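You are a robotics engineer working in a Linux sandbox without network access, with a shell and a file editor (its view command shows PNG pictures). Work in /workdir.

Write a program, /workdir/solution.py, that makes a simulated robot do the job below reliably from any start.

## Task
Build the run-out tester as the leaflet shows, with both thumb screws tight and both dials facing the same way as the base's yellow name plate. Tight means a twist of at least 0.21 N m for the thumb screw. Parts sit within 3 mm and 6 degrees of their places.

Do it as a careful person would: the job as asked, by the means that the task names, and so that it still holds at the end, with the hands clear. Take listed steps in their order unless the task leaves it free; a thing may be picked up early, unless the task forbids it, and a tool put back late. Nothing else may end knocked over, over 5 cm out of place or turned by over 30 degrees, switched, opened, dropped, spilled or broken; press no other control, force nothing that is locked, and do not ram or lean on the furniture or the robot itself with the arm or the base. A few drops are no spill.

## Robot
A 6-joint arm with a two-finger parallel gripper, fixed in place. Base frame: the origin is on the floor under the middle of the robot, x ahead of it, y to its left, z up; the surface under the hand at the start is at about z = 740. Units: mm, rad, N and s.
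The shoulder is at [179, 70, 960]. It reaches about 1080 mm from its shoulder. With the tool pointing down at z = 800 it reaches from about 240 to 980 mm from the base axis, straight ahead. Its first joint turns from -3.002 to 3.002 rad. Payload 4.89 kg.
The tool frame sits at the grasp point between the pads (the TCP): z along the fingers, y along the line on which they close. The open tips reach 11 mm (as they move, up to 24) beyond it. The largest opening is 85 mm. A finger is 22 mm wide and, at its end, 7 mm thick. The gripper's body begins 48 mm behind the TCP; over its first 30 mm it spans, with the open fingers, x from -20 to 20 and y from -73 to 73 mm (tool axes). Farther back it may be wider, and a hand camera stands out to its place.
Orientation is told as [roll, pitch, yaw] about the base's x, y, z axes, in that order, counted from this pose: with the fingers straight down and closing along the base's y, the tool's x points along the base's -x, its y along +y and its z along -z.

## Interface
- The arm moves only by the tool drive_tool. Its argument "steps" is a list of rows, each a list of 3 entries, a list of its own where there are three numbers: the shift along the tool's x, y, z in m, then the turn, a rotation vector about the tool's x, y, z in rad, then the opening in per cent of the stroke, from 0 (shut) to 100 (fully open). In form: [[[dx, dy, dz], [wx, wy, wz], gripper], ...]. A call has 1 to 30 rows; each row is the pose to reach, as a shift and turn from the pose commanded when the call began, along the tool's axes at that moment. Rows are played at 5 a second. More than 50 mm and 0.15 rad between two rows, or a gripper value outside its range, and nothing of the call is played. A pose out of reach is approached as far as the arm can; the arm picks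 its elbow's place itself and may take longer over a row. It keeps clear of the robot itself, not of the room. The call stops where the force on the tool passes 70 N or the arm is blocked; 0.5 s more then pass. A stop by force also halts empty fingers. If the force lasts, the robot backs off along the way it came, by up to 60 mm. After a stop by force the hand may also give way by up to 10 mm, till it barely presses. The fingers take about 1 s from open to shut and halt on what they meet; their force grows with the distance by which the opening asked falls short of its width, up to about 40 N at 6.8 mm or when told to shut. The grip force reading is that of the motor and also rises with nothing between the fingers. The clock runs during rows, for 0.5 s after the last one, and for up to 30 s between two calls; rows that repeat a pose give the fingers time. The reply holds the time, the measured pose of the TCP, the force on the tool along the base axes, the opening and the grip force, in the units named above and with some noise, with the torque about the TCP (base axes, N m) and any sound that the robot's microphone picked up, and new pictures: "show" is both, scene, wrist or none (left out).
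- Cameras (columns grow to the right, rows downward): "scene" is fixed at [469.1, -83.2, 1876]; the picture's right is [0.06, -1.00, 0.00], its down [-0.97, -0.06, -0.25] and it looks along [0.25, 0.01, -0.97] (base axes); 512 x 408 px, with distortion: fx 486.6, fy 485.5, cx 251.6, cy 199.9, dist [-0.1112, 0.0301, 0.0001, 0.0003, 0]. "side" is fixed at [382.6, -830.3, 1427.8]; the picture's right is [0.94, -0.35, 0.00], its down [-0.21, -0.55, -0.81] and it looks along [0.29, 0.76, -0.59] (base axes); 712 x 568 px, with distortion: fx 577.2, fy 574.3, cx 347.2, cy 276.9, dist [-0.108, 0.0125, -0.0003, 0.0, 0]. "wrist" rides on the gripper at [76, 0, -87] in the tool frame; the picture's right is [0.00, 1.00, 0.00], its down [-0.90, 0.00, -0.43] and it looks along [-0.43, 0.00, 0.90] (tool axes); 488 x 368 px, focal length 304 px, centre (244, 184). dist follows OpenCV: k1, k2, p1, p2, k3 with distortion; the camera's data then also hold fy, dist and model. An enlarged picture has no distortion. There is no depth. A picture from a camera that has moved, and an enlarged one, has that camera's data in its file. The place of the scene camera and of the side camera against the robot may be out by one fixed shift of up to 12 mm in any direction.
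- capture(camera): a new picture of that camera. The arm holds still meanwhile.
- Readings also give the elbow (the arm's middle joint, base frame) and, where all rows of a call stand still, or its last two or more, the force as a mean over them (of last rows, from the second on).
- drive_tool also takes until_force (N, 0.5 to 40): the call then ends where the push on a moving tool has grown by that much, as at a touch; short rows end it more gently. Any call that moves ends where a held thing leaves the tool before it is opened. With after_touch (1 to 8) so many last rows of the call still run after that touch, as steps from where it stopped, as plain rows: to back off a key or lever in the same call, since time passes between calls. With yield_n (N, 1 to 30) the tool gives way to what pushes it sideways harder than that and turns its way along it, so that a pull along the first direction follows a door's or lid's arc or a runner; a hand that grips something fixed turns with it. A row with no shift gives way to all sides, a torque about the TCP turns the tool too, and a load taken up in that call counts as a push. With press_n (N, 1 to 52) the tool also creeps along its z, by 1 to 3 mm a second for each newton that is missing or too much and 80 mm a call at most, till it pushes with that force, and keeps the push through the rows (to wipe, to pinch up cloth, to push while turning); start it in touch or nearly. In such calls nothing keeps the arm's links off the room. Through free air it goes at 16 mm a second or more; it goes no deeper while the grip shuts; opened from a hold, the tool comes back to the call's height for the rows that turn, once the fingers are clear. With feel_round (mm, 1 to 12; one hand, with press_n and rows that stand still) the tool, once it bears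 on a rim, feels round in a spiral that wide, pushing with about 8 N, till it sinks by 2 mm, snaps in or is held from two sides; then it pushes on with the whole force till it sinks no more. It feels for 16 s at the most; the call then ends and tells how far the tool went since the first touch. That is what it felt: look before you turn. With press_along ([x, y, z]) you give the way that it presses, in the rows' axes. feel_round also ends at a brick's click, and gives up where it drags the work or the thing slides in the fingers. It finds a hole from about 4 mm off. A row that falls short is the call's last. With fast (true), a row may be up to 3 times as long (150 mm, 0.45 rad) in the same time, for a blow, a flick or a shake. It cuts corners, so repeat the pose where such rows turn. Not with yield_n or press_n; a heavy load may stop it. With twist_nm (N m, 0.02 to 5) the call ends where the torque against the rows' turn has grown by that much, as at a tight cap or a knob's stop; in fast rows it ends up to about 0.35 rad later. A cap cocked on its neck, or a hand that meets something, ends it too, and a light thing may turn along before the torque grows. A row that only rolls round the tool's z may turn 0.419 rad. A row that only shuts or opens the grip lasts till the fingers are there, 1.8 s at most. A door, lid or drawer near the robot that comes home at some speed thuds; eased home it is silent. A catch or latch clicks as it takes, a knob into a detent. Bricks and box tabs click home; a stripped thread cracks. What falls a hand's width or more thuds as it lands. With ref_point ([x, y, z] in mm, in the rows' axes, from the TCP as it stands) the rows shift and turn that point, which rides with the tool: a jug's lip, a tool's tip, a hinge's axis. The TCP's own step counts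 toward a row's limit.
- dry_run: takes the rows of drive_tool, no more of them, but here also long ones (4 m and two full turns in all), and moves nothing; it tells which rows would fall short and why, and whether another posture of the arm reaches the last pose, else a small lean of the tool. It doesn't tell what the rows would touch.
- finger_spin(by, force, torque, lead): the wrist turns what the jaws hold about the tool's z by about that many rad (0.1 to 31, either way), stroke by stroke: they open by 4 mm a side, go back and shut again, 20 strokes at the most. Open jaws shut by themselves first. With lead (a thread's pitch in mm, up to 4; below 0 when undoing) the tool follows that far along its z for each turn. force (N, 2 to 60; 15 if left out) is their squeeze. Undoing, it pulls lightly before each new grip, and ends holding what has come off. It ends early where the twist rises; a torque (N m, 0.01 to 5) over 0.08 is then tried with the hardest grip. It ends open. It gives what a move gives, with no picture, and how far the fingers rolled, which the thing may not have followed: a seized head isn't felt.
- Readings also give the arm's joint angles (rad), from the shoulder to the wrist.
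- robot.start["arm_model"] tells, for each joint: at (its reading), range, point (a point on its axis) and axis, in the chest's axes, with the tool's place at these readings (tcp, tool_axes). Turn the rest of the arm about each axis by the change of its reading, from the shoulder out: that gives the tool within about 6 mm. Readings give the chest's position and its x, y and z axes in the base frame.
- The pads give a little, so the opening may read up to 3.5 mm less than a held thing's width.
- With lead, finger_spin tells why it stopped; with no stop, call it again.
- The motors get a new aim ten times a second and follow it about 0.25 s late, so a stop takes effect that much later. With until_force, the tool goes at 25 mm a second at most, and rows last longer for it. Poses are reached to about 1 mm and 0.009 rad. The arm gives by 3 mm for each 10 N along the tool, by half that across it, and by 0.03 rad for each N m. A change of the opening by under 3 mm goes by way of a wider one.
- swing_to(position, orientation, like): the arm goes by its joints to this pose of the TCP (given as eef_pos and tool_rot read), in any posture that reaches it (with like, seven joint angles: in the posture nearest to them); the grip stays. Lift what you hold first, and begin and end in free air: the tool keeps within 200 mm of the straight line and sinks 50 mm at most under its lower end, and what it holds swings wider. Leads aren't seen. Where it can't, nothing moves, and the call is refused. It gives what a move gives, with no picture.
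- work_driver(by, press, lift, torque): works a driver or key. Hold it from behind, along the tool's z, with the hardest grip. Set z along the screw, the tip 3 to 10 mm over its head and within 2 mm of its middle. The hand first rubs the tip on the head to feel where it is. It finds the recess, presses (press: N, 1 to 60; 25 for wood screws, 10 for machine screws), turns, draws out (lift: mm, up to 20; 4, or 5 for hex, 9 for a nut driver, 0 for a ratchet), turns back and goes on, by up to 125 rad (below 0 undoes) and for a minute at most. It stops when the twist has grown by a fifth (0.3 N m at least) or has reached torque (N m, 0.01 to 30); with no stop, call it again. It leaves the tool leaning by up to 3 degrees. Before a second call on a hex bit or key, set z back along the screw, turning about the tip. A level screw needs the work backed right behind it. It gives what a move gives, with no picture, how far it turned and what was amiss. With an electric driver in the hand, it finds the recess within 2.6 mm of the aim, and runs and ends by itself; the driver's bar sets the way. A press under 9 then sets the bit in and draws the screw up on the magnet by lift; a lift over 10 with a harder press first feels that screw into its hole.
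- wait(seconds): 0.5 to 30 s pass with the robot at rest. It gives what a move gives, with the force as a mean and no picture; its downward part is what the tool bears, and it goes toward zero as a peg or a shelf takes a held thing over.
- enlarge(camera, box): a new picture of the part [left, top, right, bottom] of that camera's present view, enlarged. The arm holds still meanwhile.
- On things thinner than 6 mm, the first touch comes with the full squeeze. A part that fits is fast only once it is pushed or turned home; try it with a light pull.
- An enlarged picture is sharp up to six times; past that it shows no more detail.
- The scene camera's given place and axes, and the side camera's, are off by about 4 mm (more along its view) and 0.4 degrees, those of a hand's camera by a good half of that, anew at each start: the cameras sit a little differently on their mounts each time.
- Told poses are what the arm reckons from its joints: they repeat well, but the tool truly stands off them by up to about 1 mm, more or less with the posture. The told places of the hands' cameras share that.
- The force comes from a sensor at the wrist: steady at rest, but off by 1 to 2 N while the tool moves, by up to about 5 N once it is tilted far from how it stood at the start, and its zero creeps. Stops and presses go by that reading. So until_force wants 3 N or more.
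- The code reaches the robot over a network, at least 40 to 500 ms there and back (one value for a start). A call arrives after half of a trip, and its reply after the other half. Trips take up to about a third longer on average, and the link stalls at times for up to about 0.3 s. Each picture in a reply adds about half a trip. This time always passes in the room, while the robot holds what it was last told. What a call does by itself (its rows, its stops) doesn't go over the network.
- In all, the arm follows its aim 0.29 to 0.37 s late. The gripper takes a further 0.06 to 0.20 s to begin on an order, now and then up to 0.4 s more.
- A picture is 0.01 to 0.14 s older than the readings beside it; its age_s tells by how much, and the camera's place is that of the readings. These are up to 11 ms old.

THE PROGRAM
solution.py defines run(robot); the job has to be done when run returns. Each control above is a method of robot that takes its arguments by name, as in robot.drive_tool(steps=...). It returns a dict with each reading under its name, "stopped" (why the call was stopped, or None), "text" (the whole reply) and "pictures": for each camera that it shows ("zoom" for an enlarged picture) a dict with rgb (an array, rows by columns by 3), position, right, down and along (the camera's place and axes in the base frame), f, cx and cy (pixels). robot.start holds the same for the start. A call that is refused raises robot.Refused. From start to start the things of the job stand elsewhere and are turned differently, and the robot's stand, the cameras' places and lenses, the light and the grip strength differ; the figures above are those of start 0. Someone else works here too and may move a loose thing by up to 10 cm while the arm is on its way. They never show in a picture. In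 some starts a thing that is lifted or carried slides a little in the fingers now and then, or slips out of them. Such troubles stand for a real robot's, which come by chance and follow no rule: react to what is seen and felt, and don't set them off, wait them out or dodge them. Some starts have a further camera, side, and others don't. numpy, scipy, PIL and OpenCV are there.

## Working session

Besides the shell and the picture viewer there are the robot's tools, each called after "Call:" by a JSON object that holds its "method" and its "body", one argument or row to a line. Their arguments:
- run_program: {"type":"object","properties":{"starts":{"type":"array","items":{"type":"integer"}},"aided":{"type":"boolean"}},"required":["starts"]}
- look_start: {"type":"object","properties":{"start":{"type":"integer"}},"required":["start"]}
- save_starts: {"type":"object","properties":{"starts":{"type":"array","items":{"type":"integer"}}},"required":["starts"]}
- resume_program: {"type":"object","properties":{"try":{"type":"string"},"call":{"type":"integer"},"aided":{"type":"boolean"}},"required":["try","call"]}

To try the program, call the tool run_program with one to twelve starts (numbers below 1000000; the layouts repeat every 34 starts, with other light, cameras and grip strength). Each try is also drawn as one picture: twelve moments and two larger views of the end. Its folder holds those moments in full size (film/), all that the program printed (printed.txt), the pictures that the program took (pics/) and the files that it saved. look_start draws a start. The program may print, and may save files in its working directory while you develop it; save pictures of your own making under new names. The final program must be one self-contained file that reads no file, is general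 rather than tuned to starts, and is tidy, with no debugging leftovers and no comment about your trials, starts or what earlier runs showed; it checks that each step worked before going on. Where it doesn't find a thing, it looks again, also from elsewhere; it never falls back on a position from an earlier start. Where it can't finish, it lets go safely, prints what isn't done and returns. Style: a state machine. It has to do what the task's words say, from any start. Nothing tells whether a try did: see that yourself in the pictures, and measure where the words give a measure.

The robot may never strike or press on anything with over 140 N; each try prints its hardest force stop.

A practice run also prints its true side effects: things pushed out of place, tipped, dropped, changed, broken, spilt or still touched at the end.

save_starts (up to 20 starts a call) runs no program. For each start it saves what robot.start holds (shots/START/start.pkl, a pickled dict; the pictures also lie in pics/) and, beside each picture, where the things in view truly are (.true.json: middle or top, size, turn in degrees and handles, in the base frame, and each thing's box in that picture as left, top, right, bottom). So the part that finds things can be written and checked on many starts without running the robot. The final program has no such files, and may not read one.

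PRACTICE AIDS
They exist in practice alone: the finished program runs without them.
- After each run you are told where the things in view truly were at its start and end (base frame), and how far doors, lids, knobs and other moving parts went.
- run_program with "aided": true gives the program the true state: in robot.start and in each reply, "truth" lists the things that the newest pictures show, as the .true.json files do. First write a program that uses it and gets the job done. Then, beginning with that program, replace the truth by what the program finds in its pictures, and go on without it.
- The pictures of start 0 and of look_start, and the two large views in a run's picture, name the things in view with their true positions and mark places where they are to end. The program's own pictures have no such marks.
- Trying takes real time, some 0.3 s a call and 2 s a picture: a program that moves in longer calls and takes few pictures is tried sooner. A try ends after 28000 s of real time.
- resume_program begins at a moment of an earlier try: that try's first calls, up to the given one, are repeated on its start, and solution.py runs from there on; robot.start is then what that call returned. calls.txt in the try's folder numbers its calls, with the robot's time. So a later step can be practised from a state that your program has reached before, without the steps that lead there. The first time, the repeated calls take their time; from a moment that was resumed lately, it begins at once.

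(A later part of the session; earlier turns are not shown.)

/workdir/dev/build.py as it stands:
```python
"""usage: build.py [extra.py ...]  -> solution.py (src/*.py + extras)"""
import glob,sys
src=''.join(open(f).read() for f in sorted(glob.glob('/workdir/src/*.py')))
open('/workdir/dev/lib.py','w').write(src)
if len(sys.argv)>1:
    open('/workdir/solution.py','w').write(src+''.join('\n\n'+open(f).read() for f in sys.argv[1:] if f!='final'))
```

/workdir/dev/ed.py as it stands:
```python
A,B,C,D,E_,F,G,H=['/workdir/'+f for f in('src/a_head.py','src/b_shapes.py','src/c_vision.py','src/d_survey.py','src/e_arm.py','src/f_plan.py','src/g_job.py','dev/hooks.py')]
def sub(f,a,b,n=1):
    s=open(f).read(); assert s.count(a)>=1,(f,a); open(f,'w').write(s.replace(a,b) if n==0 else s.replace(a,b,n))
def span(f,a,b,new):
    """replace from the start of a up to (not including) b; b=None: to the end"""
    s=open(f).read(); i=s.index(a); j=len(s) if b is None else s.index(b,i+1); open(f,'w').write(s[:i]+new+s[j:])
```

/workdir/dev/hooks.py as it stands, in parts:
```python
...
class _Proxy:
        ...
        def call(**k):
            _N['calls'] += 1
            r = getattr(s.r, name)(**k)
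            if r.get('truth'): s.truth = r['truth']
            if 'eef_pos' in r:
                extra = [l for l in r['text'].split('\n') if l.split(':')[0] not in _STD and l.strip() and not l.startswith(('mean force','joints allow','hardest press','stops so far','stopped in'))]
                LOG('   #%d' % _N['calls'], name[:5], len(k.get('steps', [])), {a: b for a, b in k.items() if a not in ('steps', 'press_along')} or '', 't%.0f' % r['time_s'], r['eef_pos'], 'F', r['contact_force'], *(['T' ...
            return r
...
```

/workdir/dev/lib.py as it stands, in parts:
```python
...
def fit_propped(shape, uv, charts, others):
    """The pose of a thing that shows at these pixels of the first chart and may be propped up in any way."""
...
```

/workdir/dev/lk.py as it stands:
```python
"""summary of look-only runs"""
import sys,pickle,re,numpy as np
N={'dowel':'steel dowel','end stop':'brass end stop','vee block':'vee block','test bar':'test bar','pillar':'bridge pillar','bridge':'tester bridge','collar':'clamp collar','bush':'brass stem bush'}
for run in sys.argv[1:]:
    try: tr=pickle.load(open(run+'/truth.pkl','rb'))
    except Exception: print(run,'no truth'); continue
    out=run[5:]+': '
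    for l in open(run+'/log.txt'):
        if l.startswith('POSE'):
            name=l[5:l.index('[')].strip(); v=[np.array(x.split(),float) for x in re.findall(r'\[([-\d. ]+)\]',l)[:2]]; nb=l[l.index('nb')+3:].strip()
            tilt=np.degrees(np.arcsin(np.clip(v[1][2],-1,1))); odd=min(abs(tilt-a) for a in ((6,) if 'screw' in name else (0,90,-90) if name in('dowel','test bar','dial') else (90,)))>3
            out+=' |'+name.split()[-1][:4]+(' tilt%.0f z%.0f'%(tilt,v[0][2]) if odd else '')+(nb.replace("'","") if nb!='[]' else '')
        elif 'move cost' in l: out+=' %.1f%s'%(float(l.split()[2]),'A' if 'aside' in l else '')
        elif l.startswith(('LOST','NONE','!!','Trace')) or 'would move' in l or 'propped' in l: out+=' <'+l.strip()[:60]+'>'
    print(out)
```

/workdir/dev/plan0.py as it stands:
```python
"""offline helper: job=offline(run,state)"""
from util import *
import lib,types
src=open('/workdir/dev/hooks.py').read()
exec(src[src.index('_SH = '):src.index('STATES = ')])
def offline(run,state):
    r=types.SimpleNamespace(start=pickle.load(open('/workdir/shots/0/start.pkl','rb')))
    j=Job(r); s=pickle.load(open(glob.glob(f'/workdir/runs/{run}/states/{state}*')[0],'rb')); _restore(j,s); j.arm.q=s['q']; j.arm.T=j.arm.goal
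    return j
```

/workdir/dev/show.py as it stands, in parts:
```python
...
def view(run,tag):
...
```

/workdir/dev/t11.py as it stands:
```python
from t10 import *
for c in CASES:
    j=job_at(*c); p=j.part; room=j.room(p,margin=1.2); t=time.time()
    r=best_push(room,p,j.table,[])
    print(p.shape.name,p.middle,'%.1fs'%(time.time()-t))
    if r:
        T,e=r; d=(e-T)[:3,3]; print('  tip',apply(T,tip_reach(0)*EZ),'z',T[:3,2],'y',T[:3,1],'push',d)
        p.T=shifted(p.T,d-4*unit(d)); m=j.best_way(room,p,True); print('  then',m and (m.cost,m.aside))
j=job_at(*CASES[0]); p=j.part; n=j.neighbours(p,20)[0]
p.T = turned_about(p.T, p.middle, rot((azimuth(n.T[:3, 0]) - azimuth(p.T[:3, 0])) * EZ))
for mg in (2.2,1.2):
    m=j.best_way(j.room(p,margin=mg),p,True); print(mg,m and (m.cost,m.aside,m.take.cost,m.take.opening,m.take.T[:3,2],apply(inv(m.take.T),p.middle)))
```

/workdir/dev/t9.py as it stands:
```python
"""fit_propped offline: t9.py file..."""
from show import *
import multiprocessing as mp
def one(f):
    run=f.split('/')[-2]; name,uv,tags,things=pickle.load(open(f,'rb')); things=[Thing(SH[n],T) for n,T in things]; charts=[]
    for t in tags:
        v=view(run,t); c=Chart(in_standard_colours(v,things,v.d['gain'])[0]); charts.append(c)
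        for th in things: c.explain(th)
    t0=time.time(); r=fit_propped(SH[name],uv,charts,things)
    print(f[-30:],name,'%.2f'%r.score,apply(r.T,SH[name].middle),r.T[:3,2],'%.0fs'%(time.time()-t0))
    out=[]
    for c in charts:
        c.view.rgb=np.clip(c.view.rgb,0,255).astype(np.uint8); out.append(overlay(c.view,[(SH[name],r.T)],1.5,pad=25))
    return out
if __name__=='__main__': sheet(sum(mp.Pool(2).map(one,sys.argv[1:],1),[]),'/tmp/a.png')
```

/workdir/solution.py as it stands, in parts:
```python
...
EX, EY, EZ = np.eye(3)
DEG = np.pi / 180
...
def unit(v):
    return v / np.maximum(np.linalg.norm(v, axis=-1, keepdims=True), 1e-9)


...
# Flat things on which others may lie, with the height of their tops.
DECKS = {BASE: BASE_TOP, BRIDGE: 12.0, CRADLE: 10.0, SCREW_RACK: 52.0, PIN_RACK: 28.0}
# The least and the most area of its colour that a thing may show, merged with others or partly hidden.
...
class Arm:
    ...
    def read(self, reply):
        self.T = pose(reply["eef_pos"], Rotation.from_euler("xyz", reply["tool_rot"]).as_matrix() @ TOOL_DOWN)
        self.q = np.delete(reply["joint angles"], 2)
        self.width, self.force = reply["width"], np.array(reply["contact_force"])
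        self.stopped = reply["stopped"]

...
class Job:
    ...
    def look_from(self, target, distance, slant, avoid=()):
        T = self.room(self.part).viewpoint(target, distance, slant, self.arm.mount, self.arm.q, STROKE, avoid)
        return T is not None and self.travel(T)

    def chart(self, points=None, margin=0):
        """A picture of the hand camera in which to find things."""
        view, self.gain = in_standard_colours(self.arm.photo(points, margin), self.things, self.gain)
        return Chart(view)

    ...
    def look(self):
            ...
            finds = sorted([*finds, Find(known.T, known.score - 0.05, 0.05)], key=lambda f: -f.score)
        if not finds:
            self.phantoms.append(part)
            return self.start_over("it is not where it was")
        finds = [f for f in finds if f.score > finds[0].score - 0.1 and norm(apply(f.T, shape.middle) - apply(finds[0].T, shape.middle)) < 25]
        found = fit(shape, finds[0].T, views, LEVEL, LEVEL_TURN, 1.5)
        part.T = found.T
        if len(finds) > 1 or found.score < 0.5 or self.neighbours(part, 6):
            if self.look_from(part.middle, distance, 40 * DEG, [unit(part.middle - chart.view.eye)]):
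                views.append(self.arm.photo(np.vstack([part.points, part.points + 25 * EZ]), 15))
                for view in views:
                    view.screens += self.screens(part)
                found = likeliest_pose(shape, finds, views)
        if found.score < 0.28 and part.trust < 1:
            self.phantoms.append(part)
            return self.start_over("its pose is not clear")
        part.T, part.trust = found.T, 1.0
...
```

View /tmp/a.png

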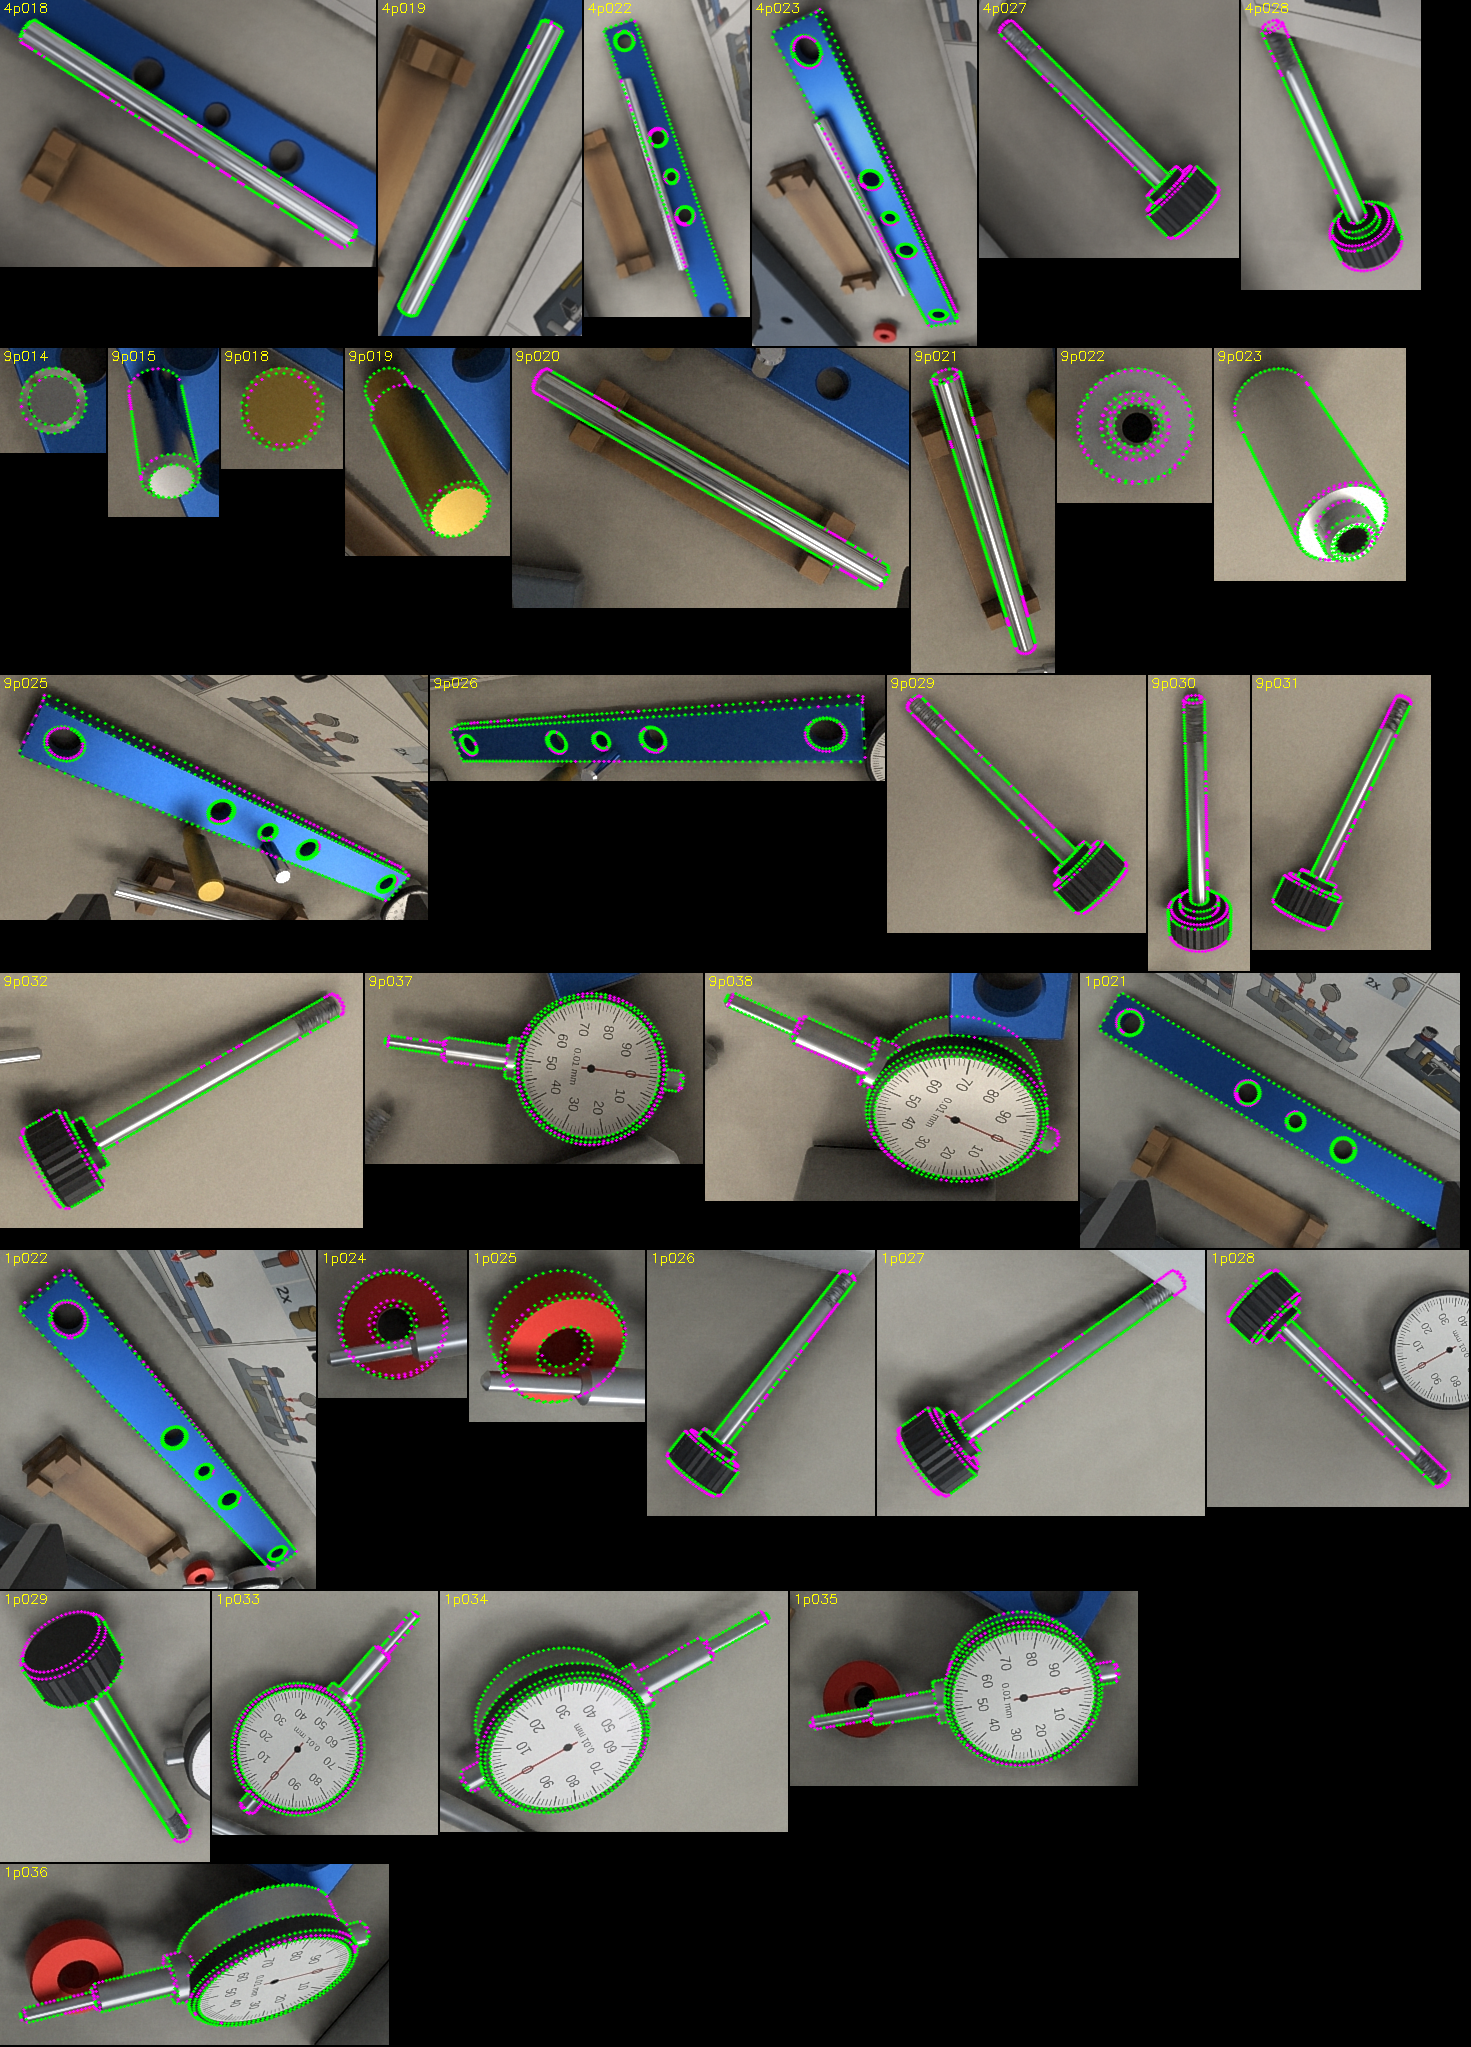

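```bash
cd /workdir/dev; python3 - <<'E'
from ed import *
sub(G,'''            if self.look_from(part.middle, distance, 40 * DEG, [unit(part.middle - chart.view.eye)]):''','''            lengthwise = [unit(side * part.T[:3, 2] - EZ) for side in (-0.84, 0.84) if shape.round and abs(part.T[2, 2]) < 0.7]
            if self.look_from(part.middle, distance, 40 * DEG, [unit(part.middle - chart.view.eye), *lengthwise]):''')
sub(D,"CRADLE: 10.0,","CRADLE: 13.5,")
E
cd ..; : > /tmp/cfg.py; python3 dev/build.py dev/hooks.py /tmp/cfg.py; python3 -m pyflakes solution.py 2>/dev/null | head; python3 -c "import ast;ast.parse(open('solution.py').read())"; cat dev/brief.py
```

```text
"""brief.py run_dir [from_seat]: one line per part move"""
import sys,re
for d in sys.argv[1:]:
    print('#####',d); out='';chk=[]
    L=open(f'/workdir/runs/{d}/log.txt').read().split('\n'); st=''
    def nums(s): return re.findall(r'-?\d+\.?\d*(?:e-?\d+)?',s)
    def vec(l,key): return ','.join('%.1f'%float(x) for x in nums(l.split(key)[1].split(']')[0]))
    for i,l in enumerate(L):
        w=l.split()
        if not w: continue
        if chk and not l.startswith('   fit check'):
            out+=' chk%.2f z%s'%max(chk); chk=[]
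        if w[0]=='==':
            st=w[1]
            if st in('look','survey','finish','sweep','inspect','give_up'):
                if out: print(out)
                out='%s %s #%s r%s'%(st[:6],' '.join(w[2:-4]).replace('None',''),w[-3],w[-1])
            elif st not in('plan','pick','carry','aim','check','choose'): out+=' '+st[:3].upper()
        elif w[0]=='!!': out+=' !!'+' '.join(w[2:])
        elif w[0]=='fit':
            sc=float(l.split('score')[1].split()[0])
            if w[1]=='nb' or w[1]=='likeliest_pose': pass
            elif w[1]=='check': chk.append((sc,vec(l,' at ').split(',')[2]))
            elif w[1]=='measure_in_hand': out+=' hand%.2f(%s;%s)'%(sc,vec(l,'moved'),vec(l,'rot').split(',')[1])
            elif w[1] in('pick','aim'): out+=' %s%.2f(%s)'%(w[1][0],sc,','.join(vec(l,'moved').split(',')[:2]))
            else: out+=' %s%.2f'%(w[1][0],sc)
        elif w[0]=='leaning': out+=' lean'+w[1]
        elif w[0]=='find' and st=='look': out+=' f'+re.search(r' (-?\d\.\d\d) ',l).group(1)
        elif w[0]=='move': out+=' cost%s t%s'%(w[2],l.split('tilt')[1].split()[0])+(' ASIDE' if 'aside' in l else '')
        elif w[0][0]=='#':
            if 'feel' in l: out+=' FEEL'
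            if st in('insert',) and ('press_n' in l or 'until' in l): out+=' z%s F(%s)'%(nums(l.split('[')[1])[2],vec(l,' F '))
            tail=l.split(' w ')[1].split(' ',1)[1].strip() if ' w ' in l else ''
            tail=re.sub(r"\[.hardest press of base[^\]]*\]","",tail).strip()
            if tail and "TOUCH" not in tail: out+=' {%s}'%tail[:170]
        elif w[0] in('Traceback','File') or 'Error' in l: out+='\n'+l
    print(out)
```

Call:
{"method": "run_program", "body": {
  "starts": [2,18,10,4,9,1,6],
  "aided": true
}}

```text
start 2: the program ran to its end; ended at 1724 s after 555 calls; force stops 0; side effects: none; picture: runs/015_start2/film.png
truly, at the start (base frame, mm): tester base middle [600.0, -55.0, 753.0], turned -142.0 degrees; steel dowel middle [736.0, 281.0, 756.0], turned 126.0 degrees; steel dowel middle [848.0, 133.0, 756.0], turned -105.0 degrees; steel dowel middle [733.0, 187.0, 756.0], turned -168.0 degrees; steel dowel middle [931.0, 253.0, 756.0], turned 112.0 degrees; brass end stop middle [841.0, 65.0, 755.0], turned 121.0 degrees; vee block middle [944.0, 297.0, 757.0], turned 87.0 degrees; vee block middle [702.0, 394.0, 757.0], turned 1.0 degrees; test bar middle [914.0, -87.0, 746.0], turned 86.0 degrees; bridge pillar middle [507.0, -240.0, 776.0], turned 147.0 degrees; bridge pillar middle [632.0, -397.0, 776.0], turned -103.0 degrees; tester bridge middle [868.0, -35.0, 746.0], turned -90.0 degrees; clamp collar middle [776.0, -539.0, 746.0], turned -77.0 degrees; clamp collar middle [741.0, -417.0, 746.0], turned -32.0 degrees; brass stem bush middle [757.0, -469.0, 750.0], turned 59.0 degrees; brass stem bush middle [746.0, -235.0, 750.0], turned -116.0 degrees
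truly, at the end (base frame, mm): tester base middle [600.0, -55.0, 753.0], turned -142.0 degrees; steel dowel middle [536.0, -79.0, 769.0], turned 104.0 degrees; steel dowel middle [560.0, -111.0, 769.0], turned -127.0 degrees; steel dowel middle [640.0, 2.0, 769.0], turned 179.0 degrees; steel dowel middle [664.0, -30.0, 769.0], turned 51.0 degrees; brass end stop middle [678.0, 5.0, 783.0], turned 26.0 degrees; vee block middle [548.0, -94.0, 784.0], turned 38.0 degrees; vee block middle [652.0, -14.0, 784.0], turned -142.0 degrees; test bar middle [603.0, -52.0, 799.0], turned -142.0 degrees; bridge pillar middle [704.0, 26.0, 797.0], turned -168.0 degrees; bridge pillar middle [495.0, -134.0, 797.0], turned -78.0 degrees; tester bridge middle [600.0, -54.0, 833.0], turned 37.0 degrees; clamp collar middle [495.0, -134.0, 841.0], turned 27.0 degrees; clamp collar middle [705.0, 26.0, 841.0], turned 49.0 degrees; brass stem bush middle [570.0, -78.0, 838.0], turned 84.0 degrees; brass stem bush middle [630.0, -32.0, 838.0], turned -100.0 degrees
test bar: it has to be pushed clear
test bar: it has to be pushed clear
test bar: the bridge is in the way
test bar: it has to be pushed clear
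thumb screw: it has to be pushed clear
bush: it has moved
bush: it is not where it was
The run-out tester is built.

start 18: the program ran to its end; ended at 1946 s after 585 calls; force stops 1, the hardest at 70 N; side effects: none; picture: runs/015_start18/film.png
truly, at the start (base frame, mm): tester base middle [597.0, 6.0, 753.0], turned 146.0 degrees; steel dowel middle [750.0, 346.0, 756.0], turned 129.0 degrees; steel dowel middle [658.0, 241.0, 756.0], turned 178.0 degrees; steel dowel middle [784.0, 296.0, 756.0], turned -131.0 degrees; steel dowel middle [851.0, 72.0, 756.0], turned 128.0 degrees; brass end stop middle [937.0, 37.0, 748.0], turned 10.0 degrees; vee block middle [978.0, 349.0, 757.0], turned 22.0 degrees; vee block middle [565.0, 183.0, 757.0], turned 64.0 degrees; test bar middle [792.0, -26.0, 746.0], turned 97.0 degrees; bridge pillar middle [745.0, -206.0, 776.0], turned 63.0 degrees; bridge pillar middle [979.0, -335.0, 776.0], turned -32.0 degrees; tester bridge middle [911.0, -80.0, 746.0], turned -87.0 degrees; clamp collar middle [793.0, -446.0, 746.0], turned -17.0 degrees; clamp collar middle [719.0, -570.0, 746.0], turned 29.0 degrees; brass stem bush middle [611.0, -363.0, 750.0], turned 48.0 degrees; brass stem bush middle [513.0, -418.0, 750.0], turned -54.0 degrees
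truly, at the end (base frame, mm): tester base middle [597.0, 6.0, 753.0], turned 146.0 degrees; steel dowel middle [532.0, 26.0, 769.0], turned 95.0 degrees; steel dowel middle [641.0, -47.0, 769.0], turned 150.0 degrees; steel dowel middle [554.0, 60.0, 769.0], turned -134.0 degrees; steel dowel middle [664.0, -14.0, 769.0], turned 121.0 degrees; brass end stop middle [678.0, -48.0, 782.0], turned -91.0 degrees; vee block middle [543.0, 43.0, 784.0], turned -34.0 degrees; vee block middle [653.0, -31.0, 784.0], turned 145.0 degrees; test bar middle [597.0, 7.0, 799.0], turned 146.0 degrees; bridge pillar middle [707.0, -67.0, 797.0], turned 78.0 degrees; bridge pillar middle [488.0, 80.0, 797.0], turned -21.0 degrees; tester bridge middle [598.0, 7.0, 833.0], turned -34.0 degrees; clamp collar middle [707.0, -66.0, 841.0], turned -41.0 degrees; clamp collar middle [487.0, 80.0, 841.0], turned 30.0 degrees; brass stem bush middle [629.0, -14.0, 838.0], turned 93.0 degrees; brass stem bush middle [566.0, 27.0, 838.0], turned -1.0 degrees
dial: it does not sit right
dial: it does not go in
dial: it does not sit right
dial: it has moved
dial: it does not sit right
dial: it does not go in
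Stopped, as there is no room to put it down. Not done: dial, dial.

start 10: the program ran to its end; ended at 1621 s after 545 calls; force stops 0; side effects: none; picture: runs/015_start10/film.png
truly, at the start (base frame, mm): tester base middle [760.0, 18.0, 753.0], turned -88.0 degrees; steel dowel middle [717.0, 426.0, 756.0], turned 29.0 degrees; steel dowel middle [912.0, 423.0, 756.0], turned 28.0 degrees; steel dowel middle [906.0, 316.0, 756.0], turned 21.0 degrees; steel dowel middle [755.0, 367.0, 756.0], turned 177.0 degrees; brass end stop middle [926.0, 73.0, 781.0], turned 69.0 degrees; vee block middle [655.0, 364.0, 757.0], turned -80.0 degrees; vee block middle [748.0, 311.0, 757.0], turned -23.0 degrees; test bar middle [570.0, 124.0, 746.0], turned 111.0 degrees; bridge pillar middle [717.0, -419.0, 776.0], turned -82.0 degrees; bridge pillar middle [597.0, -389.0, 776.0], turned -37.0 degrees; tester bridge middle [918.0, 10.0, 746.0], turned -86.0 degrees; clamp collar middle [1017.0, -311.0, 746.0], turned -9.0 degrees; clamp collar middle [497.0, -207.0, 746.0], turned -1.0 degrees; brass stem bush middle [602.0, 9.0, 750.0], turned -166.0 degrees; brass stem bush middle [625.0, -62.0, 750.0], turned 38.0 degrees
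truly, at the end (base frame, mm): tester base middle [760.0, 18.0, 753.0], turned -88.0 degrees; steel dowel middle [779.0, 85.0, 769.0], turned 1.0 degrees; steel dowel middle [739.0, 83.0, 769.0], turned 15.0 degrees; steel dowel middle [782.0, -48.0, 769.0], turned -2.0 degrees; steel dowel middle [742.0, -49.0, 769.0], turned 103.0 degrees; brass end stop middle [758.0, 115.0, 782.0], turned -12.0 degrees; vee block middle [762.0, -48.0, 784.0], turned -88.0 degrees; vee block middle [759.0, 84.0, 784.0], turned -88.0 degrees; test bar middle [761.0, 16.0, 799.0], turned 91.0 degrees; bridge pillar middle [764.0, -114.0, 797.0], turned -62.0 degrees; bridge pillar middle [757.0, 150.0, 797.0], turned -35.0 degrees; tester bridge middle [760.0, 18.0, 833.0], turned -89.0 degrees; clamp collar middle [763.0, -114.0, 841.0], turned -76.0 degrees; clamp collar middle [757.0, 150.0, 841.0], turned -50.0 degrees; brass stem bush middle [762.0, -21.0, 838.0], turned 157.0 degrees; brass stem bush middle [760.0, 55.0, 838.0], turned 0.0 degrees
dial: it does not sit right
dial: it is not where it was
The run-out tester is built.

start 4: the program ran to its end; ended at 1431 s after 473 calls; force stops 0; side effects: none; picture: runs/015_start4/film.png
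truly, at the start (base frame, mm): tester base middle [636.0, -99.0, 753.0], turned -88.0 degrees; steel dowel middle [838.0, 229.0, 756.0], turned 102.0 degrees; steel dowel middle [519.0, 106.0, 756.0], turned 13.0 degrees; steel dowel middle [736.0, 73.0, 756.0], turned 98.0 degrees; steel dowel middle [619.0, 148.0, 756.0], turned -145.0 degrees; brass end stop middle [544.0, 42.0, 769.0], turned 58.0 degrees; vee block middle [497.0, 201.0, 757.0], turned 127.0 degrees; vee block middle [618.0, 202.0, 757.0], turned -132.0 degrees; test bar middle [793.0, -73.0, 758.0], turned 87.0 degrees; bridge pillar middle [497.0, -80.0, 776.0], turned -172.0 degrees; bridge pillar middle [703.0, -327.0, 776.0], turned 96.0 degrees; tester bridge middle [807.0, -81.0, 746.0], turned -91.0 degrees; clamp collar middle [617.0, -506.0, 746.0], turned -68.0 degrees; clamp collar middle [736.0, -235.0, 746.0], turned 112.0 degrees; brass stem bush middle [641.0, -337.0, 750.0], turned 131.0 degrees; brass stem bush middle [432.0, -131.0, 750.0], turned 40.0 degrees
truly, at the end (base frame, mm): tester base middle [636.0, -99.0, 753.0], turned -88.0 degrees; steel dowel middle [618.0, -165.0, 769.0], turned 64.0 degrees; steel dowel middle [614.0, -34.0, 769.0], turned -5.0 degrees; steel dowel middle [654.0, -32.0, 769.0], turned 88.0 degrees; steel dowel middle [658.0, -164.0, 769.0], turned 160.0 degrees; brass end stop middle [633.0, -1.0, 783.0], turned -23.0 degrees; vee block middle [638.0, -165.0, 784.0], turned 92.0 degrees; vee block middle [635.0, -33.0, 784.0], turned -88.0 degrees; test bar middle [636.0, -97.0, 799.0], turned 92.0 degrees; bridge pillar middle [633.0, 33.0, 797.0], turned 177.0 degrees; bridge pillar middle [641.0, -231.0, 797.0], turned 97.0 degrees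; tester bridge middle [637.0, -99.0, 833.0], turned -88.0 degrees; clamp collar middle [641.0, -232.0, 841.0], turned -104.0 degrees; clamp collar middle [633.0, 33.0, 841.0], turned 79.0 degrees; brass stem bush middle [638.0, -137.0, 838.0], turned 108.0 degrees; brass stem bush middle [636.0, -61.0, 838.0], turned 17.0 degrees
The run-out tester is built.

start 9: the program ran to its end; ended at 2334 s after 722 calls; force stops 0; side effects: none; picture: runs/015_start9/film.png
truly, at the start (base frame, mm): tester base middle [463.0, -21.0, 753.0], turned -157.0 degrees; steel dowel middle [797.0, 289.0, 756.0], turned 39.0 degrees; steel dowel middle [756.0, 363.0, 756.0], turned -169.0 degrees; steel dowel middle [574.0, 371.0, 756.0], turned -168.0 degrees; steel dowel middle [756.0, -29.0, 768.0], turned -50.0 degrees; brass end stop middle [741.0, 19.0, 769.0], turned -61.0 degrees; vee block middle [489.0, 269.0, 757.0], turned 122.0 degrees; vee block middle [829.0, 229.0, 757.0], turned 134.0 degrees; test bar middle [699.0, -35.0, 760.0], turned -90.0 degrees; bridge pillar middle [589.0, -357.0, 776.0], turned -138.0 degrees; bridge pillar middle [484.0, -454.0, 776.0], turned 86.0 degrees; tester bridge middle [767.0, -23.0, 746.0], turned -91.0 degrees; clamp collar middle [826.0, -339.0, 746.0], turned -33.0 degrees; clamp collar middle [527.0, -268.0, 746.0], turned 126.0 degrees; brass stem bush middle [804.0, -281.0, 750.0], turned 29.0 degrees; brass stem bush middle [920.0, -293.0, 750.0], turned 58.0 degrees
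truly, at the end (base frame, mm): tester base middle [463.0, -21.0, 753.0], turned -157.0 degrees; steel dowel middle [517.0, 23.0, 769.0], turned 8.0 degrees; steel dowel middle [395.0, -28.0, 769.0], turned 143.0 degrees; steel dowel middle [532.0, -14.0, 769.0], turned 155.0 degrees; steel dowel middle [410.0, -65.0, 769.0], turned -67.0 degrees; brass end stop middle [553.0, 17.0, 782.0], turned -29.0 degrees; vee block middle [524.0, 5.0, 784.0], turned 23.0 degrees; vee block middle [402.0, -46.0, 784.0], turned -157.0 degrees; test bar middle [462.0, -21.0, 799.0], turned 23.0 degrees; bridge pillar middle [585.0, 30.0, 797.0], turned -89.0 degrees; bridge pillar middle [341.0, -71.0, 797.0], turned 106.0 degrees; tester bridge middle [463.0, -20.0, 833.0], turned 22.0 degrees; clamp collar middle [341.0, -71.0, 841.0], turned 22.0 degrees; clamp collar middle [586.0, 30.0, 841.0], turned -167.0 degrees; brass stem bush middle [497.0, -3.0, 844.0], turned 54.0 degrees; brass stem bush middle [428.0, -35.0, 838.0], turned -159.0 degrees
thumb screw: it has moved
thumb screw: it has moved
bush: the grip failed
dial: it does not sit right
dial: it does not go in
dial: it does not sit right
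dial: it has moved
dial: it has moved
dial: it is not where it was
dial: it has to be pushed clear
dial: it is not where it was
dial: it has to be pushed clear
dial: it is not where it was
dial: it slipped out
dial: it has moved
dial: it has moved
dial: it has moved
dial: it has moved
dial: it has moved
dial: it has moved
Stopped, as it has moved. Not done: dial, dial.

start 1: the program ran to its end; ended at 1464 s after 565 calls; force stops 0; side effects: none; picture: runs/015_start1/film.png
truly, at the start (base frame, mm): tester base middle [748.0, -85.0, 753.0], turned -90.0 degrees; steel dowel middle [750.0, 117.0, 756.0], turned -82.0 degrees; steel dowel middle [757.0, 253.0, 756.0], turned -78.0 degrees; steel dowel middle [947.0, 235.0, 756.0], turned 14.0 degrees; steel dowel middle [615.0, 151.0, 756.0], turned 152.0 degrees; brass end stop middle [752.0, 302.0, 769.0], turned 144.0 degrees; vee block middle [501.0, 156.0, 757.0], turned -129.0 degrees; vee block middle [897.0, 384.0, 757.0], turned -8.0 degrees; test bar middle [678.0, -381.0, 746.0], turned -177.0 degrees; bridge pillar middle [623.0, -111.0, 776.0], turned -138.0 degrees; bridge pillar middle [574.0, -297.0, 776.0], turned -48.0 degrees; tester bridge middle [915.0, -99.0, 746.0], turned -91.0 degrees; clamp collar middle [849.0, -192.0, 746.0], turned 58.0 degrees; clamp collar middle [977.0, -452.0, 746.0], turned -12.0 degrees; brass stem bush middle [695.0, -455.0, 750.0], turned -112.0 degrees; brass stem bush middle [812.0, -632.0, 750.0], turned -55.0 degrees
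truly, at the end (base frame, mm): tester base middle [748.0, -85.0, 753.0], turned -90.0 degrees; steel dowel middle [768.0, -19.0, 769.0], turned -91.0 degrees; steel dowel middle [768.0, -151.0, 769.0], turned -159.0 degrees; steel dowel middle [728.0, -151.0, 769.0], turned 6.0 degrees; steel dowel middle [728.0, -19.0, 769.0], turned 140.0 degrees; brass end stop middle [748.0, 12.0, 782.0], turned 45.0 degrees; vee block middle [748.0, -19.0, 784.0], turned -90.0 degrees; vee block middle [748.0, -151.0, 784.0], turned -90.0 degrees; test bar middle [748.0, -89.0, 799.0], turned 90.0 degrees; bridge pillar middle [749.0, 47.0, 798.0], turned -168.0 degrees; bridge pillar middle [749.0, -217.0, 798.0], turned -39.0 degrees; tester bridge middle [749.0, -85.0, 833.0], turned -90.0 degrees; clamp collar middle [749.0, 46.0, 842.0], turned -76.0 degrees; clamp collar middle [1036.0, -479.0, 746.0], turned -9.0 degrees; brass stem bush middle [695.0, -455.0, 750.0], turned -112.0 degrees; brass stem bush middle [812.0, -632.0, 750.0], turned -55.0 degrees
bridge: the dial is in the way
bridge: the collar is in the way
bridge: it has to be pushed clear
bridge: the fingers met something
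bridge: it has moved
bridge: it has moved
bridge: the dial is in the way
bridge: there is no way to grip it
collar: the grip failed
collar: it is not where it was
collar: there is no way to grip it
collar: there is no way to grip it
collar: there is no way to grip it
collar: there is no way to grip it
collar: there is no way to grip it
collar: there is no way to grip it
collar: there is no way to grip it
collar: there is no way to grip it
collar: there is no way to grip it
Stopped, as there is no way to grip it. Not done: collar, thumb screw, thumb screw, orange pin, bush, bush, dial, dial.

start 6: the program ran to its end; ended at 1860 s after 640 calls; force stops 0; side effects: none; picture: runs/015_start6/film.png
truly, at the start (base frame, mm): tester base middle [486.0, -84.0, 753.0], turned 138.0 degrees; steel dowel middle [667.0, 294.0, 756.0], turned 93.0 degrees; steel dowel middle [636.0, 227.0, 756.0], turned 42.0 degrees; steel dowel middle [740.0, 47.0, 746.0], turned 175.0 degrees; steel dowel middle [765.0, -19.0, 756.0], turned -89.0 degrees; brass end stop middle [833.0, 297.0, 769.0], turned 29.0 degrees; vee block middle [502.0, 112.0, 757.0], turned 157.0 degrees; vee block middle [966.0, 128.0, 757.0], turned 114.0 degrees; test bar middle [821.0, -105.0, 758.0], turned -78.0 degrees; bridge pillar middle [687.0, -215.0, 776.0], turned 34.0 degrees; bridge pillar middle [864.0, -617.0, 776.0], turned 28.0 degrees; tester bridge middle [811.0, -139.0, 746.0], turned -89.0 degrees; clamp collar middle [619.0, -536.0, 746.0], turned -44.0 degrees; clamp collar middle [727.0, -336.0, 746.0], turned -98.0 degrees; brass stem bush middle [672.0, -644.0, 750.0], turned 31.0 degrees; brass stem bush middle [554.0, -288.0, 750.0], turned 92.0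 degrees
truly, at the end (base frame, mm): tester base middle [486.0, -84.0, 753.0], turned 138.0 degrees; steel dowel middle [424.0, -55.0, 769.0], turned 50.0 degrees; steel dowel middle [549.0, -114.0, 769.0], turned -1.0 degrees; steel dowel middle [451.0, -25.0, 769.0], turned -122.0 degrees; steel dowel middle [522.0, -143.0, 769.0], turned -111.0 degrees; brass end stop middle [559.0, -150.0, 782.0], turned -24.0 degrees; vee block middle [535.0, -129.0, 784.0], turned 138.0 degrees; vee block middle [437.0, -39.0, 784.0], turned 138.0 degrees; test bar middle [487.0, -85.0, 799.0], turned -42.0 degrees; bridge pillar middle [584.0, -173.0, 797.0], turned 37.0 degrees; bridge pillar middle [389.0, 4.0, 797.0], turned -3.0 degrees; tester bridge middle [487.0, -84.0, 833.0], turned -42.0 degrees; clamp collar middle [584.0, -173.0, 841.0], turned -29.0 degrees; clamp collar middle [388.0, 4.0, 841.0], turned -103.0 degrees; brass stem bush middle [458.0, -60.0, 838.0], turned 4.0 degrees; brass stem bush middle [515.0, -110.0, 838.0], turned 92.0 degrees
thumb screw: it slipped out
bush: it slipped out
bush: it has turned in the fingers
bush: it slipped out
The run-out tester is built.
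```

```bash
cd /workdir; ls runs/015_start4/film; python3 -c "
import cv2
print(cv2.imread('runs/015_start4/film.png').shape)"; sed -i "s/elif w\[0\]=='leaning': out+=' lean'+w\[1\]/elif w[0]=='likeliest': out+=' two'+w[1]/; s/if st in('look','survey'/if st in('nudge','look','survey'/" dev/brief.py; python3 dev/brief.py 015_start18 | tail -22 | cut -c1-700
```

```text
00_0s.png
01_40s.png
02_126s.png
03_159s.png
04_244s.png
05_312s.png
06_435s.png
07_538s.png
08_779s.png
09_986s.png
10_1318s.png
11_1431s.png
(1000, 1280, 3)
look 5:vee block vee block #146 r660 f0.60 l0.56 l0.56 cost0.93 t23 p0.61(-0.5,-0.3) c0.57 hand0.71(-0.5,-0.1,0.7;-0.1) a0.58(0.3,-0.5) INS z822.9 F(-1.0,0.0,-4.4) z799.7 F(-0.6,0.4,-3.5) z799.4 F(-2.6,-0.2,10.6) chk0.66 z783.9
look 6:end stop end stop #166 r709 f0.73 l0.59 l0.59 cost11.42 t10 ASIDE p0.60(0.2,-0.0) hand0.63(-0.4,-0.1,0.6;-0.0) PUT
look 6:end stop end stop #182 r739 f0.73 l0.64 l0.64 cost5.29 t60 p0.69(0.2,0.1) c0.60 hand0.61(0.3,-0.0,-0.4;-0.5) a0.57(0.1,0.1) INS z836.0 F(2.0,1.2,1.1) z817.6 F(1.9,1.3,2.2) z817.5 F(0.1,2.4,15.2) chk0.77 z782.7
look 7:test bar test bar #201 r781 f0.69 l0.78 l0.61 cost2.21 t0 p0.46(-0.1,0.1) c0.48 hand0.73(0.0,-0.2,0.1;-0.7) a0.45(-0.1,-0.4) INS z843.6 F(0.7,-0.1,-1.4) z820.1 F(0.8,0.3,1.0) z819.9 F(-2.1,1.0,13.0) z820.0 F(-1.6,2.4,0.0) chk0.75 z793.0
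look 8:pillar pillar #225 r886 f0.69 l0.53 l0.52 cost0.00 t0 p0.67(-0.3,-0.3) c0.60 hand0.62(-0.1,-0.1,0.6;0.5) a0.46(0.3,-0.2) INS z841.0 F(0.4,0.7,-0.3) z830.3 F(0.7,0.3,0.6) z829.4 F(-2.4,1.4,14.3) chk0.64 z797.8
look 9:pillar pillar #244 r937 f0.68 l0.52 l0.52 cost0.43 t22 p0.61(-0.4,-0.1) c0.54 hand0.57(-0.5,-0.1,0.8;1.6) a0.56(0.5,-0.3) INS z839.8 F(-0.7,0.1,-1.2) z828.9 F(-0.4,-0.2,0.8) z828.6 F(1.0,0.1,14.5) chk0.59 z798.3
look 10:bridge bridge #265 r990 f0.67 l0.64 l0.64 two0.64 cost0.13 t0 p0.62(-0.2,-0.3) c0.58 hand0.50(0.2,-0.1,0.9;-0.8) a0.61(0.0,0.0) INS z867.2 F(0.6,0.7,-2.1) z854.5 F(0.3,0.6,-2.1) z854.2 F(-2.9,1.4,12.1) chk0.54 z833.5
look 11:collar collar #286 r1055 f0.78 l0.60 l0.60 cost2.52 t0 p0.73(-0.1,-0.3) c0.62 hand0.76(0.0,-0.1,0.3;-0.6) a0.57(0.8,-0.1) INS z871.8 F(0.6,0.7,0.0) z863.9 F(0.5,1.1,0.4) z863.1 F(-2.9,2.2,15.4) chk0.72 z842.1
look 12:collar collar #305 r1119 f0.78 l0.60 l0.60 cost2.51 t0 p0.78(-0.3,-0.2) c0.42 hand0.75(-0.0,-0.1,0.4;-0.3) a0.58(0.2,-0.7) INS z873.0 F(0.7,0.4,0.3) z864.7 F(0.3,1.0,0.4) z862.9 F(-2.5,1.1,13.7) chk0.76 z841.8
look 13:thumb screw thumb screw #324 r1194 f0.59 l0.46 l0.46 two0.47 cost1.75 t46 p0.47(0.4,-0.1) c0.00 hand0.56(-0.2,-0.1,0.5;-0.6) a0.57(-0.6,-2.0) INS z974.5 F(-1.7,-0.3,-1.4) z915.1 F(-2.0,-0.1,-1.2) z881.4 F(-4.0,-2.4,0.6) z881.1 F(-3.2,-3.3,15.7) chk0.43 z815.1 TIG t0.49 {['fingers rolled: 18.326', 'strokes: 7']} {['fingers rolled: 15.708', 'strokes: 6']} {the twist at the wrist rose to the torque asked for ['fingers rolled: 3.962', 'strokes: 4', 'stopped: the twist at the wrist rose to the torque asked for']}
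look 14:thumb screw thumb screw #353 r1768 f0.48 l0.37 l0.37 two0.46 cost1.91 t46 p0.40(1.3,1.3) c0.70 hand0.58(-0.2,-0.5,0.3;3.2) a0.58(-0.2,-0.7) INS z973.8 F(-1.6,-0.1,-1.1) z965.8 F(-1.3,0.8,0.6) FEEL z962.4 F(-3.7,-2.3,6.1) {['the tool went since the first touch: [-1.1, 3.5, -3.3]']} FEEL z880.9 F(-1.4,0.0,-1.0) {['the tool went since the first touch: [1.7, -6.5, -81.9]']} FEEL z875.9 F(-2.2,0.3,-2.0) {stopped in row 4: the force on the tool passed its limit at 70 N (the readings are from after the stop); the commanded pose is now the measured one} chk0.45 z815.3 TIG t0.48 {['fingers rolled: 18.5', 'strokes: 7']} {['fingers rolled: 15.708', 'strokes: 6']} {the twist at the wrist rose to
look 15:orange pin orange pin #387 r2372 f0.70 l0.66 l0.66 cost0.72 t15 p0.57(-1.0,-0.5) c0.65 hand0.61(-0.4,-0.1,0.3;-0.9) a0.49(0.2,0.3) INS z908.0 F(0.3,0.2,-0.6) z870.6 F(-0.5,0.6,0.3) z870.4 F(-5.0,3.2,14.4) chk0.69 z833.0
look 16:bush bush #407 r2440 f0.71 l0.53 l0.53 cost3.95 t0 p0.70(0.3,-0.1) c0.62 hand0.68(0.1,-0.1,-0.3;-0.2) a0.56(0.2,0.3) INS z880.4 F(0.9,1.2,0.6) z874.8 F(0.5,1.2,0.1) FEEL z864.9 F(2.2,2.0,0.6) {stopped in row 7: it sank and bears again, or is held from two sides; the commanded pose is now the measured one ['the tool went since the first touch: [-0.6, -0.9, -0.6]} chk0.56 z836.3
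look 17:bush bush #426 r2519 f0.83 l0.72 l0.73 cost4.37 t0 p0.72(0.2,0.4) c0.47 hand0.67(0.2,-0.1,-0.2;-0.1) a0.62(-0.2,0.6) INS z878.8 F(1.1,1.0,0.4) z874.6 F(0.1,1.6,0.4) FEEL z864.3 F(1.5,1.8,0.8) {stopped in row 7: it sank and bears again, or is held from two sides; the commanded pose is now the measured one ['the tool went since the first touch: [-0.6, -1.2, -0.9]} chk0.30 z835.7
look 18:dial dial #445 r2611 f0.66 l0.53 l0.53 cost5.80 t45 p0.59(0.7,-0.1) c0.00 hand0.63(0.2,-0.2,0.2;-0.9) a0.49(-1.9,-1.9) INS z931.7 F(0.8,1.0,-3.8) z886.7 F(0.6,1.5,-2.5) z885.2 F(-0.1,2.0,13.8) chk0.39 z860.6 !!it does not sit right
look 18:dial dial #469 r2711 l0.56 l0.56 two0.37 cost0.87 t0 p0.38(-0.4,-0.6) c0.40 hand0.18(-0.3,-0.0,-0.3;0.9) a0.28(1.2,1.1) INS z928.8 F(0.6,0.6,0.0) z890.6 F(1.5,0.8,0.4) z890.5 F(-1.6,1.5,15.0) FEEL z890.8 F(13.1,-3.2,6.7) {['the tool went since the first touch: [-5.1, -0.9, 0.0]']} FEEL z888.3 F(-1.6,1.1,8.1) {['the tool went since the first touch: [6.9, 4.4, -2.7]']} !!it does not go in hand0.15(-0.1,-0.1,-0.2;2.0) a0.18(-0.2,-0.1) INS z929.8 F(0.5,0.6,2.8) z929.7 F(1.2,1.2,1.6) FEEL z917.9 F(1.1,0.6,1.2) {stopped in row 7: it sank and bears again, or is held from two sides; the commanded pose is now the measured one ['the tool went since the first touch: [-1.2, 3.4, -11.8]} FEEL z88
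look 18:dial dial #507 r3185 l0.30 l0.35 two0.12 cost0.89 t0 p0.11(-1.9,-0.6) !!it has moved
look 18:dial dial #513 r3216 f0.36 l0.40 l0.43 two0.49 cost6.65 t0 ASIDE p0.44(1.1,-0.0) hand0.52(-0.1,0.5,0.1;-0.1) PUT
look 18:dial dial #531 r3279 f0.61 l0.49 l0.49 two0.52 cost4.85 t60 p0.55(-0.3,0.1) c0.00 hand0.67(-0.2,-0.0,-0.1;-0.8) a0.43(-0.1,0.7) INS z933.6 F(0.9,0.6,-1.9) z889.4 F(1.6,0.8,-1.1) z889.1 F(-0.9,1.6,15.8) FEEL z887.8 F(0.7,0.5,5.4) {['the tool went since the first touch: [-2.3, 1.6, -1.3]']} chk0.38 z860.0 !!it does not sit right
look 18:dial dial #557 r3499 l0.56 l0.54 two0.39 cost0.88 t0 p0.33(-0.3,-0.3) c0.36 hand0.21(-0.4,-0.1,-0.6;2.0) a0.27(0.4,1.5) INS z929.3 F(1.3,0.8,-0.2) z890.7 F(1.7,0.7,0.8) z890.6 F(-2.2,1.2,15.2) FEEL z890.3 F(12.7,-3.2,7.8) {['the tool went since the first touch: [-4.0, -0.5, -0.4]']} FEEL z889.1 F(1.3,0.7,8.6) {['the tool went since the first touch: [0.1, -0.6, -1.5]']} !!it does not go in SET SET
give_u 18:dial dial #581 r3877
finish 18:dial dial #584 r3901
```

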